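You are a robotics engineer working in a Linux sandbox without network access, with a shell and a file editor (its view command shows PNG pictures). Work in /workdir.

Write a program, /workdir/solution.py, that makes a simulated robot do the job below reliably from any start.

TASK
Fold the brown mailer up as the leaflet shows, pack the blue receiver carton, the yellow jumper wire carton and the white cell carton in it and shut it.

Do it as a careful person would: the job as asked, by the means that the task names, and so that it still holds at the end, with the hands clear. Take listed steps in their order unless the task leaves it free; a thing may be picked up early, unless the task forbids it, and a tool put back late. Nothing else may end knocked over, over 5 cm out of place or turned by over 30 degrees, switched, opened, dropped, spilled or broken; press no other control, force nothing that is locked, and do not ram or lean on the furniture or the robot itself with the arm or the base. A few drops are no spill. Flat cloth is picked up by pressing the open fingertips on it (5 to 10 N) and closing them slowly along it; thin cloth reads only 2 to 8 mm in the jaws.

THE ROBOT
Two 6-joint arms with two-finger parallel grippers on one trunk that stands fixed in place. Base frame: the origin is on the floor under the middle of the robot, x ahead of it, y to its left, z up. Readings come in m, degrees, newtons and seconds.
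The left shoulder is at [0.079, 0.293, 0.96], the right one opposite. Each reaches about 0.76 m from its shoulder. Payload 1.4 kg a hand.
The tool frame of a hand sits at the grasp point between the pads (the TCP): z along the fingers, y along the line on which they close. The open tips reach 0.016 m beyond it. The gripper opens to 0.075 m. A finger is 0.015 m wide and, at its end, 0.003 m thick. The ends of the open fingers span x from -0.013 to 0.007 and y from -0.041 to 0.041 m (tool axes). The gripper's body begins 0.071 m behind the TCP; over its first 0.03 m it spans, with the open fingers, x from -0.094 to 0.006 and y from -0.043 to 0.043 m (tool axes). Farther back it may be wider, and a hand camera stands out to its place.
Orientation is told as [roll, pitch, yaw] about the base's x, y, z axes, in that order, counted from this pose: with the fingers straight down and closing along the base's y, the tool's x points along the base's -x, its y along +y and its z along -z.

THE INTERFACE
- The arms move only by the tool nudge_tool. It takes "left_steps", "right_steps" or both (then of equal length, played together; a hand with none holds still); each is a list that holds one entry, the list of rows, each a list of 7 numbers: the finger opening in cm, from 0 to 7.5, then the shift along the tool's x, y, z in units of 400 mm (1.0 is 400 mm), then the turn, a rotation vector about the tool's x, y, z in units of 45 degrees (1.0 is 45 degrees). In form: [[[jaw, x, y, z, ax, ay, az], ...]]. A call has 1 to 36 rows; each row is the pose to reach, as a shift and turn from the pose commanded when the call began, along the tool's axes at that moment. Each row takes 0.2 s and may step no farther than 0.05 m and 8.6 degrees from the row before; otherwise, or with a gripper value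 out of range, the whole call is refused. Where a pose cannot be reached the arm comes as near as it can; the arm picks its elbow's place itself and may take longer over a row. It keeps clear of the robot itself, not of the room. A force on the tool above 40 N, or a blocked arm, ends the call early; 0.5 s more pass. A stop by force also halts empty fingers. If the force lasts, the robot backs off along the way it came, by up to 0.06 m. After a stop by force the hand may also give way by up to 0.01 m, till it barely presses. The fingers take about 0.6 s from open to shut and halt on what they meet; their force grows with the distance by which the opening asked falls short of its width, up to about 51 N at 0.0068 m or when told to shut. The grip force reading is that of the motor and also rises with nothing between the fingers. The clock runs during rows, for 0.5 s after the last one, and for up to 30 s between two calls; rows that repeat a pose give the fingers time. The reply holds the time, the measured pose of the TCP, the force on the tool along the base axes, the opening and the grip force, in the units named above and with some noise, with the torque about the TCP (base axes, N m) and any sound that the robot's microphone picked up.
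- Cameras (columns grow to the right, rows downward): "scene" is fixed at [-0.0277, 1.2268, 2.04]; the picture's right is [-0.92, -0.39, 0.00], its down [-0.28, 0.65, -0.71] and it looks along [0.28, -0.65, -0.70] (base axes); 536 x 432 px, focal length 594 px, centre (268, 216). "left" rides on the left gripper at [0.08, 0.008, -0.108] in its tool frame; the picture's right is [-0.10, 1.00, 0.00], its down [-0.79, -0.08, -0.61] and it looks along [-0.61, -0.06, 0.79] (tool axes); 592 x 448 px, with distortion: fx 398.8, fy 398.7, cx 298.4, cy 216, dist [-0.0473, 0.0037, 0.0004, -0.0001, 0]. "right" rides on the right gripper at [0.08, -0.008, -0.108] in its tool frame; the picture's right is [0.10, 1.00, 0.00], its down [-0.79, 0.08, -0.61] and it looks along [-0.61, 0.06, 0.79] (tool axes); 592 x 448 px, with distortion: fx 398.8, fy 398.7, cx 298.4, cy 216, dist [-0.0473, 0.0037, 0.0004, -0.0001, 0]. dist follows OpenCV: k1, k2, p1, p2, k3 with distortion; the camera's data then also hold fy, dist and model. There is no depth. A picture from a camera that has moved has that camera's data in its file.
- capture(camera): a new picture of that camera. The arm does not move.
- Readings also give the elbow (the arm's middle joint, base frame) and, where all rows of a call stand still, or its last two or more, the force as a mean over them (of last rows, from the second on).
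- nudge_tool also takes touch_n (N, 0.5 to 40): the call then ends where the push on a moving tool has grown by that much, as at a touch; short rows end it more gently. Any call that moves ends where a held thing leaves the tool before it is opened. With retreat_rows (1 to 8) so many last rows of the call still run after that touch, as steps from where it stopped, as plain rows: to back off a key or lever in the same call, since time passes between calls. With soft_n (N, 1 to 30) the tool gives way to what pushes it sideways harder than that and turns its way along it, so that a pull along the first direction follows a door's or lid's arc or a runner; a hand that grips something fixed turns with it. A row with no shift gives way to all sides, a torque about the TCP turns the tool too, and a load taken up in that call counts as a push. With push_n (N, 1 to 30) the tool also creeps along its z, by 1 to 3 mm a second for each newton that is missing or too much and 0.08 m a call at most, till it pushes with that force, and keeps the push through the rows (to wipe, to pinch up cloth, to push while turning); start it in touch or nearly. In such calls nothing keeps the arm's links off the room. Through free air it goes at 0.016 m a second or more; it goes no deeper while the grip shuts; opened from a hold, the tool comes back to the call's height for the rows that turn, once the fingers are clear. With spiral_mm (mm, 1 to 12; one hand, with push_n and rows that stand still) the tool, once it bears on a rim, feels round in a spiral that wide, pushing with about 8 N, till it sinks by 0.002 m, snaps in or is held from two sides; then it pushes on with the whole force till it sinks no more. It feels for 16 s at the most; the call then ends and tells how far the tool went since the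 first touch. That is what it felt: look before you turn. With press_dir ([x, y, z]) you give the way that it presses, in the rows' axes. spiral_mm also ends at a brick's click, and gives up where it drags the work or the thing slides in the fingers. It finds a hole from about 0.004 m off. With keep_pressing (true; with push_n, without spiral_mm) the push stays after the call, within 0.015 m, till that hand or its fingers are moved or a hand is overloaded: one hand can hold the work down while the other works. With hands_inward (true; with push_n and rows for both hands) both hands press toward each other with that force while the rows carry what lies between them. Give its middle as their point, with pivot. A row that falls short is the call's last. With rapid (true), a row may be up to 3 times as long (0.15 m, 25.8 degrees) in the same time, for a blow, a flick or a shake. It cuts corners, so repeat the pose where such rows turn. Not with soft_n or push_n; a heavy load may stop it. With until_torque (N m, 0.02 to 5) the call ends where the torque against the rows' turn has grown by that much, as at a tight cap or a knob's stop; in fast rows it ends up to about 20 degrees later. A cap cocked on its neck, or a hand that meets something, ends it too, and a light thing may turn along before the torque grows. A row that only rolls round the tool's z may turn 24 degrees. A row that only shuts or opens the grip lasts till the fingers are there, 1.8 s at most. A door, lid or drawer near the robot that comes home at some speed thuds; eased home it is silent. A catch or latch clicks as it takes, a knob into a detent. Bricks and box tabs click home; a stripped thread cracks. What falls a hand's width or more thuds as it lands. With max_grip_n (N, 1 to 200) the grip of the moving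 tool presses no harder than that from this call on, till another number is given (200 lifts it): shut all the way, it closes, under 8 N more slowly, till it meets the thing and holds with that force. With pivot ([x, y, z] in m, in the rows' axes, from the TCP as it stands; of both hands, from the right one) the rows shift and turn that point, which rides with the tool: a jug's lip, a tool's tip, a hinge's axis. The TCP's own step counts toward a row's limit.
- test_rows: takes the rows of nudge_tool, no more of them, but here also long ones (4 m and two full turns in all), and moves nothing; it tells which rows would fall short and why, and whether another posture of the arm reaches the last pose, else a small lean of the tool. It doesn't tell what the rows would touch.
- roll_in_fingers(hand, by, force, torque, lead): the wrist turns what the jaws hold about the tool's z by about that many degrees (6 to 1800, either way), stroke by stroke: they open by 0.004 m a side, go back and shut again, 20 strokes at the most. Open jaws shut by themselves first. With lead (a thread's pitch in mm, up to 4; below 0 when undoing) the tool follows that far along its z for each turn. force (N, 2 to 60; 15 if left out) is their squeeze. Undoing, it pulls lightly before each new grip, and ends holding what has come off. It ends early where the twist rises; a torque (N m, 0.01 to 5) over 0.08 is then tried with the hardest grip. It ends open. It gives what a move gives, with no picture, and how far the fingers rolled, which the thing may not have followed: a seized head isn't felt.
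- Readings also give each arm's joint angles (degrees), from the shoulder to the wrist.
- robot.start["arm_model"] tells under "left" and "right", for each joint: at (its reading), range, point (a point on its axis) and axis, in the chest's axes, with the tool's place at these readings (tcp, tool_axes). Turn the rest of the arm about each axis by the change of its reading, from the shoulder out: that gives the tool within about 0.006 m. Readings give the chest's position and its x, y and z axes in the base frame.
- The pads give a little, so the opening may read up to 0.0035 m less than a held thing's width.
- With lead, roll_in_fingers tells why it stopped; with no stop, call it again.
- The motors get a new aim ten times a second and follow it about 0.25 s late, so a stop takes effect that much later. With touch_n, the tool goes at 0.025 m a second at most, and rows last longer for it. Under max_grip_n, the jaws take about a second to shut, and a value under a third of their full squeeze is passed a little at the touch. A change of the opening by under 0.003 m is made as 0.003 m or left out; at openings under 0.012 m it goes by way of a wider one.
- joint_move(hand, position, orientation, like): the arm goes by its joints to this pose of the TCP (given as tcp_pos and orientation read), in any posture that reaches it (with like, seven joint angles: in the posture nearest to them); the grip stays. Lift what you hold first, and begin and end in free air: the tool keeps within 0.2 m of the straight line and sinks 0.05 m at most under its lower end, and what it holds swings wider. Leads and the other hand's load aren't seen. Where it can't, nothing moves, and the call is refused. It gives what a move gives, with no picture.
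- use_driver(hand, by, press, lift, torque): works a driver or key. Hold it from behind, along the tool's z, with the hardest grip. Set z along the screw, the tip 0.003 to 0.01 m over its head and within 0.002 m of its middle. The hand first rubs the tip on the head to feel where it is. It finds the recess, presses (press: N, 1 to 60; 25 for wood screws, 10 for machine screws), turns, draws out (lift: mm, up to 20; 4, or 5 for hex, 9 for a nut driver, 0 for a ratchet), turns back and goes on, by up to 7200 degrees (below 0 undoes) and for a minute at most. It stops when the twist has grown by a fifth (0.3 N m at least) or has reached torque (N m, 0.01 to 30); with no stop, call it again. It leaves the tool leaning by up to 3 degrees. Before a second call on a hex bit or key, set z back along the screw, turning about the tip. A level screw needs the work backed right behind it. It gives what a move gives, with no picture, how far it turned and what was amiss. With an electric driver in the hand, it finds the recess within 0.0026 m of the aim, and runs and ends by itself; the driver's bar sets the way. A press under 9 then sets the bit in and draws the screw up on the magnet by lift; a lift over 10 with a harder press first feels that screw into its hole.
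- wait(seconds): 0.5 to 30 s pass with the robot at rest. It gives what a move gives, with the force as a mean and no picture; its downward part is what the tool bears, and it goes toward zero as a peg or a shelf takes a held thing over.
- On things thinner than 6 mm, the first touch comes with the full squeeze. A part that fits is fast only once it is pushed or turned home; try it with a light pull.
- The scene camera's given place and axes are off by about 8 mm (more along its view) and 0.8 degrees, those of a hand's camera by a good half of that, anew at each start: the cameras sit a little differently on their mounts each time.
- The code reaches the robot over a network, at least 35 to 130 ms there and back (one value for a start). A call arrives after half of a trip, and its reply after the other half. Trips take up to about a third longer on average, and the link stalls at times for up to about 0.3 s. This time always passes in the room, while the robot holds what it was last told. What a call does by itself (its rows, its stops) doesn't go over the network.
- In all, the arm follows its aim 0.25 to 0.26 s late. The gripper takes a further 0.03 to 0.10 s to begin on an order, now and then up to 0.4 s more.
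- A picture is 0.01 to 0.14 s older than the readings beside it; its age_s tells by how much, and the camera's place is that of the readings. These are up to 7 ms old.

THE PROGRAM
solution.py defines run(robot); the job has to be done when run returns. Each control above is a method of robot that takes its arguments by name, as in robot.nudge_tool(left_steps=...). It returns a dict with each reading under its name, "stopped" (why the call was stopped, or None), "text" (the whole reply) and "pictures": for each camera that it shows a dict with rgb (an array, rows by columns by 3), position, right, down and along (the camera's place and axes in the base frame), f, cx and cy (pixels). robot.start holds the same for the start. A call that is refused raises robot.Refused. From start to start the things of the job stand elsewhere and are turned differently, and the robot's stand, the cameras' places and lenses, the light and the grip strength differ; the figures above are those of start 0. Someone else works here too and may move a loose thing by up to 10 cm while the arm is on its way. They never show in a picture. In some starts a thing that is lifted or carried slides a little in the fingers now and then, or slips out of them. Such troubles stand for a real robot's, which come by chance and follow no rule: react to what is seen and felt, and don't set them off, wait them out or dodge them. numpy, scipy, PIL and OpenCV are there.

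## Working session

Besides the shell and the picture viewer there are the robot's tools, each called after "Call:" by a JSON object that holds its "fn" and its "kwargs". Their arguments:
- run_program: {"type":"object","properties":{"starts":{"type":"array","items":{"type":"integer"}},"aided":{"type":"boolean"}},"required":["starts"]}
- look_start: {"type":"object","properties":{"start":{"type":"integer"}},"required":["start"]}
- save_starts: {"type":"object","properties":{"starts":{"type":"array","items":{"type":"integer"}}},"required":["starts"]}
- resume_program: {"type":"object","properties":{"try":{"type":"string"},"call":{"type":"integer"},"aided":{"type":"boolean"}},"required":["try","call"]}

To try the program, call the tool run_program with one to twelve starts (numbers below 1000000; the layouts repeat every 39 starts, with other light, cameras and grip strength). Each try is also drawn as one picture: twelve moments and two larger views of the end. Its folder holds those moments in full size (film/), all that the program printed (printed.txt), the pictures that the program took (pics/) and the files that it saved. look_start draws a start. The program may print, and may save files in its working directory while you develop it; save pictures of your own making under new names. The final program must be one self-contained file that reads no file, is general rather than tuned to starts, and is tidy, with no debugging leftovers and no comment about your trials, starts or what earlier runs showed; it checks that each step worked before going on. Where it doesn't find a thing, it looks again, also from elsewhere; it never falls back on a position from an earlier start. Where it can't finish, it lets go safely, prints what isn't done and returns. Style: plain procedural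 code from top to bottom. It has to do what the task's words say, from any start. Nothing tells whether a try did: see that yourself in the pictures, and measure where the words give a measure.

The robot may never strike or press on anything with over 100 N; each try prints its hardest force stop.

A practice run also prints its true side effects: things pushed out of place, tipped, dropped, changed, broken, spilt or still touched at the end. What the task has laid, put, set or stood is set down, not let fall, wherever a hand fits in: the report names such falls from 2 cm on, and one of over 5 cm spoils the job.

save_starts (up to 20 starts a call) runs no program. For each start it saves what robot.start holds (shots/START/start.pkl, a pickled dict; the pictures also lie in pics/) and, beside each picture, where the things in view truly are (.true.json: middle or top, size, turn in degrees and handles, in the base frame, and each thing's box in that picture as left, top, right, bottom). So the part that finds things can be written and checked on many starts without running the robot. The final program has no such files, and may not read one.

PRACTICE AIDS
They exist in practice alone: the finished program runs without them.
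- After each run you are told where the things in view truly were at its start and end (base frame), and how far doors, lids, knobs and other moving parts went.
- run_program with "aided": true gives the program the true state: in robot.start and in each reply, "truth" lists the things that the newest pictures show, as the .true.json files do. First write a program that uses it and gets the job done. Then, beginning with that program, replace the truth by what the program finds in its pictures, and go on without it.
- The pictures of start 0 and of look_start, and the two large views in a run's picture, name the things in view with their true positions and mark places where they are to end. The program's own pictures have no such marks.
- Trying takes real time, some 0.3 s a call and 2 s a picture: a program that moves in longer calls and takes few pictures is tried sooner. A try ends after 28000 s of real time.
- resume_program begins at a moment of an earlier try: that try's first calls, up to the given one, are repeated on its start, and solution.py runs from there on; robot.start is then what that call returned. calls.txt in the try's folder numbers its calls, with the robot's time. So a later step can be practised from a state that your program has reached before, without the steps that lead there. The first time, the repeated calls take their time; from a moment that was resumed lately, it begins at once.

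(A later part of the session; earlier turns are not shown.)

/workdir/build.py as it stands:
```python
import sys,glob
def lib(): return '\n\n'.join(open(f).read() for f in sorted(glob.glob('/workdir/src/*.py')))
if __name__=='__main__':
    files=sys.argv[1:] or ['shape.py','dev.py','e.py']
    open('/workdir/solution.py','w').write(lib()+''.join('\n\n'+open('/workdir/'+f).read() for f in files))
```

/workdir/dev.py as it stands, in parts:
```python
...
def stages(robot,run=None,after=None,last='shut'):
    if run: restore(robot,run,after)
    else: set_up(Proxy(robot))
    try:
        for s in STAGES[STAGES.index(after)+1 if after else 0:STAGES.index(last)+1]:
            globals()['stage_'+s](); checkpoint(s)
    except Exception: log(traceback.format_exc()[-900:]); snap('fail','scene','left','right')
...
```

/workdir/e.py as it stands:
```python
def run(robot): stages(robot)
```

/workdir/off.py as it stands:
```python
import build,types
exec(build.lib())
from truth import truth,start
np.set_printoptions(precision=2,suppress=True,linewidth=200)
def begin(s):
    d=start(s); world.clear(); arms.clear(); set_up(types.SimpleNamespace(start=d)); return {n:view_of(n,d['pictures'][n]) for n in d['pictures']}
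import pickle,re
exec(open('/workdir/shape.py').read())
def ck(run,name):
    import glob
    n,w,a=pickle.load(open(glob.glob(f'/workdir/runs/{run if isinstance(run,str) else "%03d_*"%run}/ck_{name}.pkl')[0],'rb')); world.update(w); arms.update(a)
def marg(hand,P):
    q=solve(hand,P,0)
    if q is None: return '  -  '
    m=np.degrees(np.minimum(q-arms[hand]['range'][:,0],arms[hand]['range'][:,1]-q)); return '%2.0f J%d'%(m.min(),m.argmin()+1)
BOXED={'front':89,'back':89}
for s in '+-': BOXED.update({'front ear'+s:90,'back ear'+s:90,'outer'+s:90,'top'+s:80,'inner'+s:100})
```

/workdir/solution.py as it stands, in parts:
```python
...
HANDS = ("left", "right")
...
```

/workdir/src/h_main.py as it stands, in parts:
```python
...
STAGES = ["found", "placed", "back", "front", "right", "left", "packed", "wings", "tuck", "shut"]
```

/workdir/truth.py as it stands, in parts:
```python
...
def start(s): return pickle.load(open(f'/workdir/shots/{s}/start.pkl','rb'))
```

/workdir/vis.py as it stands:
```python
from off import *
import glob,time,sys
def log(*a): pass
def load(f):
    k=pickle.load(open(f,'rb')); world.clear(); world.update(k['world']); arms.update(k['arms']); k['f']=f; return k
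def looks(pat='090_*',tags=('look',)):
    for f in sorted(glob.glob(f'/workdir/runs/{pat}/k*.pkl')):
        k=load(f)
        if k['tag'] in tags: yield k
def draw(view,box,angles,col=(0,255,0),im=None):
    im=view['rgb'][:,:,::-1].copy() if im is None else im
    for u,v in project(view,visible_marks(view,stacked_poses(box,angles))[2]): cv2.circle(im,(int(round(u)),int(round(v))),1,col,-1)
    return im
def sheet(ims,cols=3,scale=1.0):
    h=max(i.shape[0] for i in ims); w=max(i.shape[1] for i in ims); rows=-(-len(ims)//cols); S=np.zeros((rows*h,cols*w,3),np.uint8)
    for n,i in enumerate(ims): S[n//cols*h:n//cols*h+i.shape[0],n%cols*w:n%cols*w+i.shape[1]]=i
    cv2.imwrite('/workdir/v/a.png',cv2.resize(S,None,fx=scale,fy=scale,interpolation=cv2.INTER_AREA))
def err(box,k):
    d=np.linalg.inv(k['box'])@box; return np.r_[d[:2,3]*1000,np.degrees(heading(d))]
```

```bash
cd /workdir && cat src/f_pack.py src/g_lid.py src/h_main.py
```

```text
# ------------------------------------------------------------- the cartons
# A carton's frame stands on the table under its middle, with x along its length.

CARTONS = {"blue": (0.062, 0.042, 0.017), "yellow": (0.070, 0.038, 0.016), "white": (0.050, 0.036, 0.018)}
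GRIP = tool((0.002, 0, 0.007), 0, -33)
PACKING_PLACE = np.array([0.42, 0.07])


def footprint(name, pose):
    length, width, _ = CARTONS[name]
    return place(pose, np.array([(1, 1, 0), (-1, 1, 0), (-1, -1, 0), (1, -1, 0)]) * (length, width, 0) / 2)[:, :2]


def room_from(polygons, point):
    """How far a point lies outside the nearest of some polygons."""
    return -max([cv2.pointPolygonTest(np.float32(corners), (float(point[0]), float(point[1])), True)
                 for corners in polygons] + [-1.0])


def other_footprints(name):
    return [footprint(other, pose) for other, pose in world["cartons"].items() if other != name]


def outline_at(box):
    return place(box, np.c_[OUTLINE, np.zeros(len(OUTLINE))])[:, :2]


def dragging_pose(point, twist):
    """The shut fingertips at a point, with the wrist leaning so that the arm can follow, or None."""
    distance = np.linalg.norm((point - arms["right"]["point"][0])[:2])
    for lean in (0, 5, -5, 10, -10, 15, -15, 30, 45):
        pitch = np.interp(distance, (0.3, 0.5, 0.7), (0, -20, -50)) + lean
        pose = tool(point, bearing("right", point) * np.clip((distance - 0.3) / 0.2, 0, 1), pitch) @ frame(spin(Z, twist))
        lowest = place(pose, np.vstack([GRIPPER_BODY, GRIPPER_CAMERA]))[:, 2].min()
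        if pitch < 37 and lowest > TABLE + 0.02 and fits("right", pose):
            return pose
    return None


def drag_path(name, goals, obstacles):
    """Poses that slide a carton to the nearest of some places to which the way is free."""
    begin = world["cartons"][name][:3, 3] + CARTONS[name][2] * Z
    obstacles = obstacles + other_footprints(name)

    def cost(goal):
        way = [min(room_from(obstacles, begin[:2] + share * (goal - begin[:2])), 0.045) for share in np.linspace(0, 1, 9)]
        return np.linalg.norm(goal - begin[:2]) + 10 * (way[0] - min(way)) + 10 * max(0, 0.06 - room_from(obstacles, goal))

    goal = np.r_[min(goals, key=cost), begin[2]]
    for twist in (0, -75):
        path = [dragging_pose(begin + share * (goal - begin), twist) for share in np.linspace(0, 1, 5)]
        if all(pose is not None for pose in path):
            return path
    raise Unfinished(f"the {name} carton is out of reach")


def drag(name, path):
    """Slides a carton under the shut fingertips."""
    step = (path[-1] - path[0])[:3, 3]
    log("drag", name, path[0][:3, 3], path[-1][:3, 3])
    travel_round("right", shifted(path[0], 0.07 * Z), 0.0, rest=2)
    go("right", shifted(path[0], 0.012 * Z), rest=1)
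    settle("right")
    go("right", (path[0], -5 * Z), speed=0.03, rest=2)
    go("right", *[(pose, 2.5 * unit(step) - 5 * Z) for pose in path], speed=0.07, rest=2)
    go("right", (path[-1], -Z), shifted(path[-1], 0.02 * Z), shifted(path[-1], 0.07 * Z), speed=0.08)
    world["cartons"][name] = shifted(world["cartons"][name], step)
    look_carton(name)


def free_places():
    """Places on the right of the table to which a carton may be slid."""
    return [np.array((x, y)) for x in np.arange(max(world["near"] + 0.04, 0.25), min(world["far"] - 0.02, 0.68), 0.015)
            for y in np.arange(world["right"], -0.02, 0.015)]


def clear_cartons():
    """Slides every carton out of the room that the mailer and the hands need for the folding."""
    x, y = world["place"]
    needed = [outline_at(box) for box in turning_path(world["box"], 13)]
    needed.append(np.array([(x - 0.12, y), (x - 0.2, y - 0.1), (x - 0.1, y - 0.22), (x + 0.16, y - 0.22), (x + 0.24, y - 0.1), (x + 0.2, y)]))
    for _ in range(9):
        rooms = {name: min(room_from(needed, corner) for corner in footprint(name, pose)) for name, pose in world["cartons"].items()}
        crowding = [name for name in rooms if rooms[name] < 0.004]
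        if not crowding:
            return
        goals = [goal for goal in free_places() if room_from(needed, goal) > 0.046]
        if not goals:
            break
        name = min(crowding, key=lambda name: world["cartons"][name][1, 3])
        drag(name, drag_path(name, goals, [outline_at(world["box"])]))
    raise Unfinished("there is no room to fold the mailer")


def walls_outline(margin=0.0):
    corners = np.array([(1, 1, 0), (-1, 1, 0), (-1, -1, 0), (1, -1, 0)]) * (0.0925 + margin, 0.056 + margin, 0)
    return place(world["box"], corners)[:, :2]


def grasp_of(name, place_at=None):
    """The carton's frame, where it lies or at another place, turned to suit the hand's usual grip; or None."""
    lying = world["cartons"][name]
    lying = lying if place_at is None else flat_frame(*place_at, heading(lying))
    for half in sorted((0, 180), key=lambda half: abs(wrap(heading(lying) + np.radians(half - 45)))):
        carton = lying @ frame(spin(Z, half))
        poses = [shifted(carton @ GRIP, height * Z) for height in (0, 0.045, 0.09)]
        tips = place(carton, [(0, side * (CARTONS[name][1] / 2 + 0.013), 0) for side in (1, -1)])
        if (min(room_from(other_footprints(name), tip) for tip in tips) > 0.013
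                and all(fits("right", pose) and room_for(pose, 0.075) > 0.012 for pose in poses)):
            return carton
    return None


def in_hand():
    return bool(world["carrying"]) and abs(world["reply"]["right_grip_width"] - CARTONS[world["carrying"]][1]) < 0.006


def check_grip():
    if not in_hand():
        raise Hindered("the carton isn't in the hand")


def pick(name):
    """Takes a carton from the table, unless a close look shows that it lies badly for that."""
    jaw = CARTONS[name][1] + 0.022
    travel_round("right", shifted(grasp_of(name) @ GRIP, 0.09 * Z), 0.075)
    go("right", shifted(grasp_of(name) @ GRIP, 0.04 * Z), rest=2)
    look_carton(name, False)
    if grasp_of(name) is None:
        go("right", shifted(arms["right"]["goal"], 0.05 * Z))
        return
    pose = grasp_of(name) @ GRIP
    go("right", shifted(pose, 0.04 * Z), shifted(pose, 0.02 * Z), jaw=jaw, rest=1)
    settle("right")
    go("right", pose, speed=0.06, rest=1)
    settle("right")
    world["carrying"] = name
    log("picked", name, pinch("right", pose, 20))
    check_grip()
    go("right", shifted(pose, 0.085 * Z), speed=0.12)
    check_grip()


def in_mailer(across, up):
    """The grip of a carton over the mailer's floor; higher up it keeps away from the lid."""
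    return bench_of() @ frame(origin=(np.interp(up, (0.012, 0.07, 0.09), (0.003, -0.008, -0.035)), across, BOARD + up)) @ GRIP


def set_down(name, across):
    """Lowers the carton in the hand on the mailer's floor and lets go of it."""
    travel_round("right", in_mailer(across, 0.09), rest=1)
    check_grip()
    go("right", in_mailer(across, 0.075), speed=0.08, rest=1)
    settle("right")
    go("right", in_mailer(across, 0.012), speed=0.08, rest=1)
    settle("right")
    go("right", (in_mailer(across, 0), -2.5 * Z), speed=0.03, rest=2)
    mark("down", "right", ("right",))
    world["carrying"] = None
    go("right", in_mailer(across, 0), jaw=CARTONS[name][1] + 0.006, rest=3)
    go("right", *[in_mailer(across, up) for up in (0.02, 0.07, 0.09)], speed=0.1)
    world["cartons"][name] = bench_of() @ frame(origin=(0, across, BOARD))


def spread(width):
    """Opens the fingers between the first two cartons to make room for the third."""
    go("right", in_mailer(0, 0.09), jaw=0.0, rest=1)
    go("right", in_mailer(0, 0.07), in_mailer(0, 0.02), speed=0.1, rest=1)
    settle("right")
    go("right", in_mailer(0, 0), speed=0.05, rest=1)
    for jaw in np.linspace(0.012, width, 5):
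        go("right", in_mailer(0, 0), jaw=jaw, rest=1)
    go("right", in_mailer(0, 0), jaw=0.035, rest=1)
    go("right", *[in_mailer(0, up) for up in (0.02, 0.07, 0.09)], speed=0.1)


def gather():
    """Slides the outer cartons up to the middle one, out of the way of the lid's wings."""
    go("right", in_mailer(0.02, 0.09), in_mailer(0.02, 0.07), jaw=0.0, rest=1)
    for side in (1, -1):
        begin, end = (in_mailer(side * across, 0.013) for across in (0.047, 0.036))
        force = 2 * unit((end - begin)[:3, 3]) - 5 * Z
        go("right", shifted(begin, 0.025 * Z), shifted(begin, 0.01 * Z), speed=0.1, rest=1)
        settle("right")
        go("right", (begin, -5 * Z), (begin, force), (end, force), speed=0.03, rest=2)
        go("right", (end, -Z), shifted(end, 0.025 * Z), speed=0.06)
    go("right", in_mailer(-0.02, 0.07), in_mailer(-0.02, 0.09), speed=0.1)


def move_mailer(x, y):
    """Has the left hand carry the open mailer to a place, unless it stands there."""
    if not stands_at(x, y, 0.015, 7):
        travel_round("right", park_pose("right"))
        hold_front("left", x, y)
        free_front()
        look("left")
    travel("left", park_pose("left"))


def fetch():
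    """Gets one of the cartons that are left into the hand, or slides it to where that can be done."""
    handy = PACKING_PLACE + (-0.02, -0.195)
    name = min(world["cartons"], key=lambda name: (grasp_of(name) is None, np.linalg.norm(world["cartons"][name][:2, 3] - handy)))
    if grasp_of(name) is not None:
        return pick(name)
    goals = [goal for goal in free_places() if goal[0] < 0.5 and goal[1] < -0.09 and grasp_of(name, goal) is not None]
    if not goals:
        raise Unfinished(f"there is no place at which the {name} carton can be picked up")
    path = drag_path(name, goals, [walls_outline()])
    if min(room_for(shifted(pose, up * Z), 0.0) for pose in path for up in (0, 0.07)) < 0.015:
        move_mailer(*PACKING_PLACE + (0, 0.14))
    drag(name, path)


def note_packed(name):
    """Strikes a carton off the list if it lies within the mailer's walls."""
    if room_from([walls_outline()], world["cartons"][name][:2, 3]) < -0.012:
        del world["cartons"][name]


def pack():
    """Lays two cartons side by side on the mailer's floor, pushes them apart and lays the third between them."""
    for _ in range(16):
        left = len(world["cartons"])
        if not left:
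            gather(); keep("inside", [take("right")]); cartons()
            return travel_round("right", park_pose("right"), 0.075)
        try:
            if not world["carrying"]:
                move_mailer(*PACKING_PLACE)
                if left == 1 and not world.get("spread"):
                    spread(CARTONS[next(iter(world["cartons"]))][1] + 0.010)
                    world["spread"] = True
                    mark("spread", None, ("right",)); cartons()
                fetch()
            name = world["carrying"]
            if name:
                set_down(name, (0.0, -0.028, 0.028)[left - 1])
                look_carton(name, False); cartons()
                note_packed(name)
        except Hindered as trouble:
            log("HINDERED pack", trouble)
            name, world["carrying"] = world["carrying"], world["carrying"] if in_hand() else None
            withdraw()
            stand_by("left")
            look("left")
            if name and not world["carrying"]:
                look_carton(name)
                note_packed(name)
    raise Unfinished("not packed: " + ", ".join(f"the {name} carton" for name in world["cartons"]))
# ----------------------------------------------------------------- the lid
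# Angles of the lid and the tuck are counted from upright, toward the robot.

LID_CREASE = np.array([0.055, 0.0, 0.0647])


def leaning(angle):
    """The directions along a panel and out of its outer face."""
    axes = spin(Y, -angle)
    return axes[:, 2], axes[:, 0]


def hold_side(hand):
    """Presses the shut fingers on the top of a side wall, clear of the lid's way."""
    def at(up):
        return hand_at(hand, bench, (-0.035, 0.0885, up), 30, -25)

    bench = bench_of()
    travel(hand, backed_off(at(0.08), 0.06), 0.0)
    go(hand, at(0.076), rest=1)
    settle(hand)
    go(hand, at(0.067), (at(0.066), -(18 if hand == "left" else 13) * Z), speed=0.03, rest=2)


def leave(hand, distance=0.07):
    pose = arms[hand]["goal"]
    go(hand, pose, backed_off(shifted(pose, 0.01 * Z), 0.01), speed=0.05)
    go(hand, backed_off(shifted(pose, 0.01 * Z), distance))
    stand_by(hand)


def tuck_grip(bench, angle, out=0.048):
    corner = LID_CREASE + 0.1048 * leaning(-1)[0]
    return bench @ frame(spin(Y, -angle), corner) @ hand_at("right", np.eye(4), (0, out, 0.028), 0, -85, -90)


def crease_tuck(hand):
    """Takes the tuck by its right end and turns it down about its crease."""
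    if not stands_at(*HOLDS[hand][1][:2], 0.02, 8):
        held_for(hand)
    free_front()
    look("left")
    hold_side("left")
    stand_by(hand)
    look(hand)
    bench, begin = bench_of(), angle_of("tuck")
    travel(hand, tuck_grip(bench, begin, 0.15), 0.04)
    go(hand, tuck_grip(bench, begin), speed=0.1, rest=1)
    settle(hand)
    log(pinch(hand, tuck_grip(bench, begin)))
    twist = np.r_[0, 0, 0, -0.2 * bench[:3, 1]]
    go(hand, *[(tuck_grip(bench, angle), twist) for angle in np.linspace(begin, 95, 13)[1:]], rest=1)
    mark("tuck", hand)
    go(hand, *[tuck_grip(bench, angle) for angle in np.linspace(95, 55, 6)])
    go(hand, tuck_grip(bench, 55), jaw=0.03, rest=2)
    go(hand, tuck_grip(bench, 55, 0.17))
    world["angles"]["tuck"] = 48.0
    stand_by(hand)
    leave("left")


def fold_wing(hand):
    def stage(angle):
        pose, way, jaw = flap_stage(hand, bench, 0.0793, 1, angle, 0.043, 0.12, 52,
                                    np.interp(angle, (0, 50, 130, 160), (-13, -20, -40, -50)))
        return shifted(pose, 0.002 * bench[:3, 0]), way, jaw

    bench = held_for(hand)
    beside(hand)
    fold_flap(hand, stage, [backed_off(stage(-35)[0], 0.07), stage(-35)[0]], 168 if hand == "right" else 162)
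    world["angles"]["wing" + SIGN[hand]] = 93.0


def across_lid(bench, point, roll):
    """The left hand with its jaws along the line ahead and its wrist rolled toward the robot."""
    return bench @ frame(spin(Y, -roll), point) @ tool((0, 0, 0), -90, -25) @ frame(origin=(-0.005, 0, 0))


def on_corner(bench, lid, tuck, radius=0.04):
    """The near fingertip on the tuck, the far one on the lid; the pose, the force it takes and the opening."""
    near = LID_CREASE + 0.1048 * leaning(lid)[0] + np.array([radius, 0.0015]) @ leaning(lid + tuck)
    roll = np.interp(lid, (0, 35, 60), (8, 10, 32))
    jaw = (0.002 + radius * np.sin(np.radians(tuck))) / np.cos(np.radians(lid - roll))
    jaw += np.interp(tuck, (75, 100), (0.012, 0))
    pose = across_lid(bench, near + spin(Y, -roll) @ X * jaw / 2, roll)
    force = -np.interp(tuck, (50, 100), (0.5, 4.3)) * leaning(lid + tuck)[1] - np.interp(lid, (25, 45), (0, 2.4)) * leaning(lid)[1]
    return pose, bench[:3, :3] @ force, jaw


def on_lid(bench, lid, jaw, roll, radius=0.07):
    """The far fingertip on the lid."""
    far = LID_CREASE + np.array([radius, 0.0015]) @ leaning(lid)
    return across_lid(bench, far - spin(Y, -roll) @ X * jaw / 2, roll), -3.5 * bench[:3, :3] @ leaning(lid)[1], jaw


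def steer(hand, stages, extra, plane, limit):
    """Follows stages (pose, force, opening), adding the force within a plane that keeps the tips on their way."""
    for pose, force, jaw in stages:
        go(hand, (pose, force + extra), speed=0.06, jaw=jaw, rest=1)
        lag = (pose - true_pose(hand))[:3, 3]
        levers = forward(hand, arms[hand]["q"], True)[1][:3]
        extra = extra + 0.4 * np.linalg.solve(levers / STIFFNESS @ levers.T + 0.002 * np.eye(3), lag)
        extra -= plane * (extra @ plane)
        extra *= min(1, limit / np.linalg.norm(extra))
    return extra


def shut_lid(hand):
    """Brings the lid down with one finger while the other bends the tuck in behind the front wall."""
    hold_side("right")
    stand_by(hand)
    look(hand)
    bench = bench_of()
    first = on_corner(bench, 0, 45)[0]
    travel(hand, shifted(first, 0.04 * Z + 0.08 * bench[:3, 1]), 0.045)
    go(hand, shifted(first, 0.04 * Z), shifted(first, 0.01 * Z), rest=1)
    settle(hand)
    extra = np.zeros(3)
    for part in (((3, 55), (8, 65), (14, 75), (20, 85), (26, 94), (32, 102), (38, 108)), ((44, 112), (50, 113), (55, 113)),
                 ((59, 113),), ((63, 112),)):
        extra = steer(hand, [on_corner(bench, lid, tuck) for lid, tuck in part], extra, bench[:3, 1], 2.5)
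        mark("l%d" % part[-1][0], hand)
    steer(hand, [on_lid(bench, *stage) for stage in ((66, 0.05, 32), (70, 0.056, 25), (74, 0.06, 15), (79, 0.06, 8),
                                                     (85, 0.06, 0), (90, 0.06, 0))], np.zeros(3), bench[:3, 1], 8)
    go(hand, (on_lid(bench, 90, 0.06, 0)[0], -12 * Z), rest=2)
    mark("pressed", hand)
    world["robot"].wait(seconds=30)
    let_go(hand)
    world["angles"].update(lid=90.0, tuck=90.0)
    stand_by(hand)
    leave("right")
# ------------------------------------------------------------------ the job

def choose_place():
    """Keeps the work within the stretch of table on which the things lie."""
    outline = outline_at(world["box"])
    corners = np.vstack([footprint(name, pose) for name, pose in world["cartons"].items()])
    world["near"] = min(walls_outline()[:, 0].min(), corners[:, 0].min())
    world["far"] = max(outline[:, 0].max(), corners[:, 0].max(), 0.62)
    world["right"] = min(-0.15, min(pose[1, 3] for pose in world["cartons"].values()))
    world["place"] = np.array([np.clip(world["far"] - 0.235, 0.4, 0.43), 0.13])


def stage_found():
    find_mailer()
    find_cartons()
    choose_place()


def stage_placed():
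    clear_cartons()
    place_blank()
    calibrate_again()


def stage_back():
    stand_by(*HANDS)
    look_flat()
    work("left", raise_back_wall, ("back",), 70)


def stage_front():
    work("right", raise_front_wall, ("front", "back"), 72)


def stage_right():
    fold_side("right")


def stage_left():
    fold_side("left")


def stage_packed():
    pack()


def stage_wings():
    stand_by("left")
    look("left")
    for hand in ("right", "left"):
        work(hand, fold_wing, ("wing" + SIGN[hand], "lid"), 83)


def stage_tuck():
    work("right", crease_tuck, ("tuck", "lid"), 35)


def stage_shut():
    work("left", shut_lid, ("lid", "tuck"), 84)
    for hand in HANDS:
        travel(hand, park_pose(hand))


STAGES = ["found", "placed", "back", "front", "right", "left", "packed", "wings", "tuck", "shut"]
```

```bash
cd /workdir && cat >> dev.py <<'EOF'
def resume(robot,run,last='shut'):
    import glob
    def far(f):
        c=pickle.load(open(f,'rb')); return abs(c[1]['reply']['time_s']-robot.start['time_s'])*0.01+sum(np.abs(np.array(c[1]['reply'][h+'_joint angles'])-robot.start[h+'_joint angles']).sum() for h in HANDS)
    fs=[f for s in STAGES for f in glob.glob(f'/workdir/runs/{run}*/ck_{s}.pkl') if os.path.dirname(f)!=os.getcwd()]
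    stages(robot,run,os.path.basename(min(fs,key=far))[3:-4],last)
EOF
echo "def run(robot): resume(robot,'090')" > e.py && python3 build.py && ls runs | tail -9 && python3 -c "import solution"
```

```text
089_start4
090_start11
090_start12
090_start19
090_start25
090_start29
090_start37
090_start5
090_start6
```

Call:
{"fn": "resume_program", "kwargs": {"try": "090_start6", "call": 439, "aided": true}}

```text
start 6: the program ran to its end; ended at 1505 s after 335 calls; force stops 0; side effects: none; picture: runs/091_start6/film.png
truly, at the start (base frame, m): brown mailer middle [0.426, 0.15, 0.741], turned -60.0 degrees; blue receiver carton middle [0.699, -0.058, 0.748], turned 132.0 degrees; brown mailer inside top [0.43, 0.152, 0.743], turned -60.0 degrees; yellow jumper wire carton middle [0.389, -0.077, 0.748], turned 21.0 degrees; white cell carton middle [0.673, -0.163, 0.749], turned -166.0 degrees; brown mailer left front ear middle [0.298, 0.204, 0.741], turned to -0.0 degrees (shut 90.0, open 0.0); brown mailer left outer wall middle [0.365, 0.256, 0.741], turned to -0.0 degrees (shut 90.0, open 0.0); brown mailer front wall middle [0.353, 0.108, 0.741], turned to 0.0 degrees (shut 90.0, open 0.0); brown mailer left wall top middle [0.347, 0.287, 0.741], turned to 0.0 degrees (shut 90.0, open 0.0); brown mailer left inner wall middle [0.33, 0.316, 0.741], turned to 0.0 degrees (shut 90.0, open 0.0); brown mailer left back ear middle [0.443, 0.289, 0.741], turned to 0.0 degrees (shut 90.0, open 0.0); brown mailer back wall middle [0.501, 0.193, 0.741], turned to -0.0 degrees (shut 90.0, open 0.0); brown mailer right front ear middle [0.409, 0.012, 0.741], turned to -0.0 degrees (shut 90.0, open 0.0); brown mailer right outer wall middle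 [0.488, 0.044, 0.741], turned to -0.0 degrees (shut 90.0, open 0.0); brown mailer left lid wing middle [0.522, 0.324, 0.741], turned to 0.0 degrees (shut 90.0, open 0.0); brown mailer right back ear middle [0.555, 0.096, 0.741], turned to 0.0 degrees (shut 90.0, open 0.0)
truly, at the end (base frame, m): brown mailer left wall top middle [0.442, 0.236, 0.805], turned to 87.3 degrees (shut 90.0, open 0.0); brown mailer left outer wall middle [0.442, 0.24, 0.773], turned to 89.6 degrees (shut 90.0, open 0.0); brown mailer left lid wing middle [0.444, 0.228, 0.779], turned to 89.4 degrees (shut 90.0, open 0.0); brown mailer front wall middle [0.391, 0.147, 0.773], turned to 89.4 degrees (shut 90.0, open 0.0); wing nut middle [0.18, -0.602, 0.784], turned 180.0 degrees; brown mailer tuck flap middle [0.394, 0.147, 0.772], turned to 88.1 degrees (shut 90.0, open 0.0); brown mailer lid middle [0.446, 0.149, 0.802], turned to 91.4 degrees (shut 90.0, open 0.0); steel parts dish middle [0.18, -0.62, 0.781], turned 180.0 degrees; brown mailer back wall middle [0.499, 0.15, 0.773], turned to 91.0 degrees (shut 90.0, open 0.0); brown mailer right wall top middle [0.448, 0.061, 0.805], turned to 81.5 degrees (shut 90.0, open 0.0); brown mailer right inner wall middle [0.448, 0.065, 0.775], turned to 97.8 degrees (shut 90.0, open 0.0); top left desk drawer middle [0.051, -0.406, 0.618], slid to 0.0 (shut 0.0, open 0.33); brown mailer right outer wall middle [0.448, 0.058, 0.773], turned to 89.6 degrees (shut 90.0, open 0.0)
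truly, parts that move: brown mailer left front ear turns from 90 (shut) to 0 (open) degrees: -0 at the start, -7 to 150.2 on the way, 89.5 at the end; brown mailer left outer wall turns from 90 (shut) to 0 (open) degrees: -0 at the start, -0 to 90.4 on the way, 89.6 at the end; brown mailer front wall turns from 90 (shut) to 0 (open) degrees: 0 at the start, 0 to 138.3 on the way, 89.4 at the end; brown mailer left wall top turns from 90 (shut) to 0 (open) degrees: 0 at the start, 0 to 99.3 on the way, 87.3 at the end; brown mailer left inner wall turns from 90 (shut) to 0 (open) degrees: 0 at the start, 0 to 107.6 on the way, 92 at the end; brown mailer left back ear turns from 90 (shut) to 0 (open) degrees: 0 at the start, -28.5 to 147.2 on the way, 89.5 at the end; brown mailer back wall turns from 90 (shut) to 0 (open) degrees: -0 at the start, -0.1 to 147.2 on the way, 91 at the end; brown mailer right front ear turns from 90 (shut) to 0 (open) degrees: -0 at the start, -7 to 147 on the way, 89.5 at the end
```

Call:
{"fn": "resume_program", "kwargs": {"try": "090_start29", "call": 754, "aided": true}}

```text
start 29: the program ran to its end; ended at 1596 s after 48 calls; force stops 0; side effects: none; picture: runs/092_start29/film.png
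truly, at the start (base frame, m): brown mailer middle [0.444, 0.202, 0.741], turned 136.0 degrees; blue receiver carton middle [0.327, -0.177, 0.748], turned -70.0 degrees; brown mailer inside top [0.441, 0.199, 0.743], turned 136.0 degrees; yellow jumper wire carton middle [0.407, -0.099, 0.748], turned 5.0 degrees; white cell carton middle [0.527, -0.062, 0.749], turned -151.0 degrees; brown mailer right lid wing middle [0.253, 0.15, 0.741], turned to 0.0 degrees (shut 90.0, open 0.0); brown mailer right back ear middle [0.306, 0.218, 0.741], turned to 0.0 degrees (shut 90.0, open 0.0); brown mailer lid middle [0.327, 0.079, 0.741], turned to -0.0 degrees (shut 90.0, open 0.0); brown mailer back wall middle [0.385, 0.14, 0.741], turned to -0.0 degrees (shut 90.0, open 0.0); brown mailer tuck flap middle [0.272, 0.021, 0.741], turned to -0.0 degrees (shut 90.0, open 0.0); brown mailer right outer wall middle [0.356, 0.287, 0.741], turned to -0.0 degrees (shut 90.0, open 0.0); brown mailer right wall top middle [0.33, 0.311, 0.741], turned to 0.0 degrees (shut 90.0, open 0.0); brown mailer left lid wing middle [0.401, 0.008, 0.741], turned to 0.0 degrees (shut 90.0, open 0.0); brown mailer right inner wall middle [0.306, 0.334, 0.741], turned to 0.0 degrees (shut 90.0, open 0.0); brown mailer left back ear middle [0.467, 0.064, 0.741], turned to 0.0 degrees (shut 90.0, open 0.0); brown mailer right front ear middle [0.422, 0.34, 0.741], turned to -0.0 degrees (shut 90.0, open 0.0)
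truly, at the end (base frame, m): brown mailer left wall top middle [0.441, 0.219, 0.804], turned to 92.9 degrees (shut 90.0, open 0.0); brown mailer left outer wall middle [0.441, 0.223, 0.773], turned to 89.6 degrees (shut 90.0, open 0.0); brown mailer left lid wing middle [0.442, 0.211, 0.779], turned to 90.4 degrees (shut 90.0, open 0.0); brown mailer left inner wall middle [0.44, 0.216, 0.773], turned to 86.4 degrees (shut 90.0, open 0.0); brown mailer front wall middle [0.385, 0.132, 0.773], turned to 89.4 degrees (shut 90.0, open 0.0); brown mailer tuck flap middle [0.388, 0.132, 0.772], turned to 88.1 degrees (shut 90.0, open 0.0); brown mailer lid middle [0.44, 0.132, 0.802], turned to 91.5 degrees (shut 90.0, open 0.0); steel parts dish middle [0.13, -0.62, 0.781], turned 180.0 degrees; brown mailer back wall middle [0.493, 0.131, 0.773], turned to 91.0 degrees (shut 90.0, open 0.0); brown mailer right wall top middle [0.438, 0.044, 0.805], turned to 84.1 degrees (shut 90.0, open 0.0); brown mailer right lid wing middle [0.44, 0.054, 0.779], turned to 93.6 degrees (shut 90.0, open 0.0); brown mailer right inner wall middle [0.438, 0.047, 0.774], turned to 96.1 degrees (shut 90.0, open 0.0); brown mailer right outer wall middle [0.438, 0.041, 0.773], turned to 89.6 degrees (shut 90.0, open 0.0); top left desk drawer middle [0.001, -0.406, 0.618], slid to 0.0 (shut 0.0, open 0.33)
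truly, parts that move: brown mailer right lid wing turns from 90 (shut) to 0 (open) degrees: 0 at the start, 0 to 156.6 on the way, 93.6 at the end; brown mailer right back ear turns from 90 (shut) to 0 (open) degrees: 0 at the start, -31.6 to 155.9 on the way, 89.6 at the end; brown mailer lid turns from 90 (shut) to 0 (open) degrees: -0 at the start, -4.3 to 91.5 on the way, 91.5 at the end; brown mailer back wall turns from 90 (shut) to 0 (open) degrees: -0 at the start, -0.1 to 147.9 on the way, 91 at the end; brown mailer tuck flap turns from 90 (shut) to 0 (open) degrees: -0 at the start, -0.9 to 111.8 on the way, 88.1 at the end; brown mailer right outer wall turns from 90 (shut) to 0 (open) degrees: -0 at the start, -0 to 90.4 on the way, 89.6 at the end; brown mailer right wall top turns from 90 (shut) to 0 (open) degrees: 0 at the start, 0 to 98.3 on the way, 84.1 at the end; brown mailer left lid wing turns from 90 (shut) to 0 (open) degrees: 0 at the start, 0 to 152 on the way, 90.4 at the end
```

```bash
cd /workdir && cat > o1.py <<'EOF'
from vis import *
ims=[]
for k in looks(sys.argv[1] if len(sys.argv)>1 else '090_start37'):
    v=k['views'][0]
    print(k['f'][-8:],v['name'],k['names'],err(k['world']['box'],k))
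    if k['names']:
        im=draw(v,k['box'],k['angles']); cv2.putText(im,k['names'][0],(5,20),0,0.7,(0,0,255),2); ims.append(im)
sheet(ims[:12],4,0.8)
EOF
python3 o1.py
```

```text
k007.pkl right () [-3.93  7.77 -1.67]
k009.pkl right () [-2.84  4.88 -0.61]
k011.pkl right () [-3.48  4.43 -1.69]
k013.pkl right () [-0.    0.05  0.01]
k016.pkl left ('back',) [-1.07  3.49 -0.17]
k019.pkl right ('front', 'back') [-0.68 -3.33 -0.28]
k020.pkl left () [-2.2   1.44  0.53]
k021.pkl right () [ 0.12 -0.69  0.41]
k023.pkl right ('back ear+', 'back') [ 0.39 -1.75 -0.8 ]
k025.pkl right ('front ear+', 'back ear+', 'back') [-0.   -0.15  0.25]
k027.pkl right ('back',) [ 0.  0. -0.]
k028.pkl right ('outer+',) [ 0.98 -0.87 -0.25]
k031.pkl right ('inner+', 'top+', 'outer+') [-4.56  2.58 -2.45]
k032.pkl left () [-0.88  2.01  0.41]
k034.pkl left ('back ear-', 'back') [ 0.01 -1.6   0.64]
k036.pkl left ('front ear-', 'back ear-', 'back') [ 0.6   0.   -0.12]
k037.pkl left ('outer-',) [-0.27 -0.13  0.25]
k040.pkl left ('inner-', 'top-', 'outer-') [0.96 0.3  1.72]
k041.pkl left () [-0.49  3.67  0.28]
k055.pkl left () [ 0.25 -0.07  0.45]
k056.pkl right () [-0.33  1.78  0.27]
k058.pkl right ('wing+', 'lid') [-0.  -0.2 -0.2]
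k059.pkl left () [-0.2   0.   -0.04]
k060.pkl left () [-1.33  1.78  0.27]
k062.pkl left ('wing-', 'lid') [ 0.4 -0.2 -0.2]
k063.pkl left () [ 0.07 -0.   -0.04]
k064.pkl right () [-0.14 -0.02  0.02]
k066.pkl right ('tuck', 'lid') [ 0.37 -2.66 -1.49]
k067.pkl left () [-0.05 -0.29  0.17]
k073.pkl left ('lid', 'tuck') [ 0.3 -0.3 -0.2]
```

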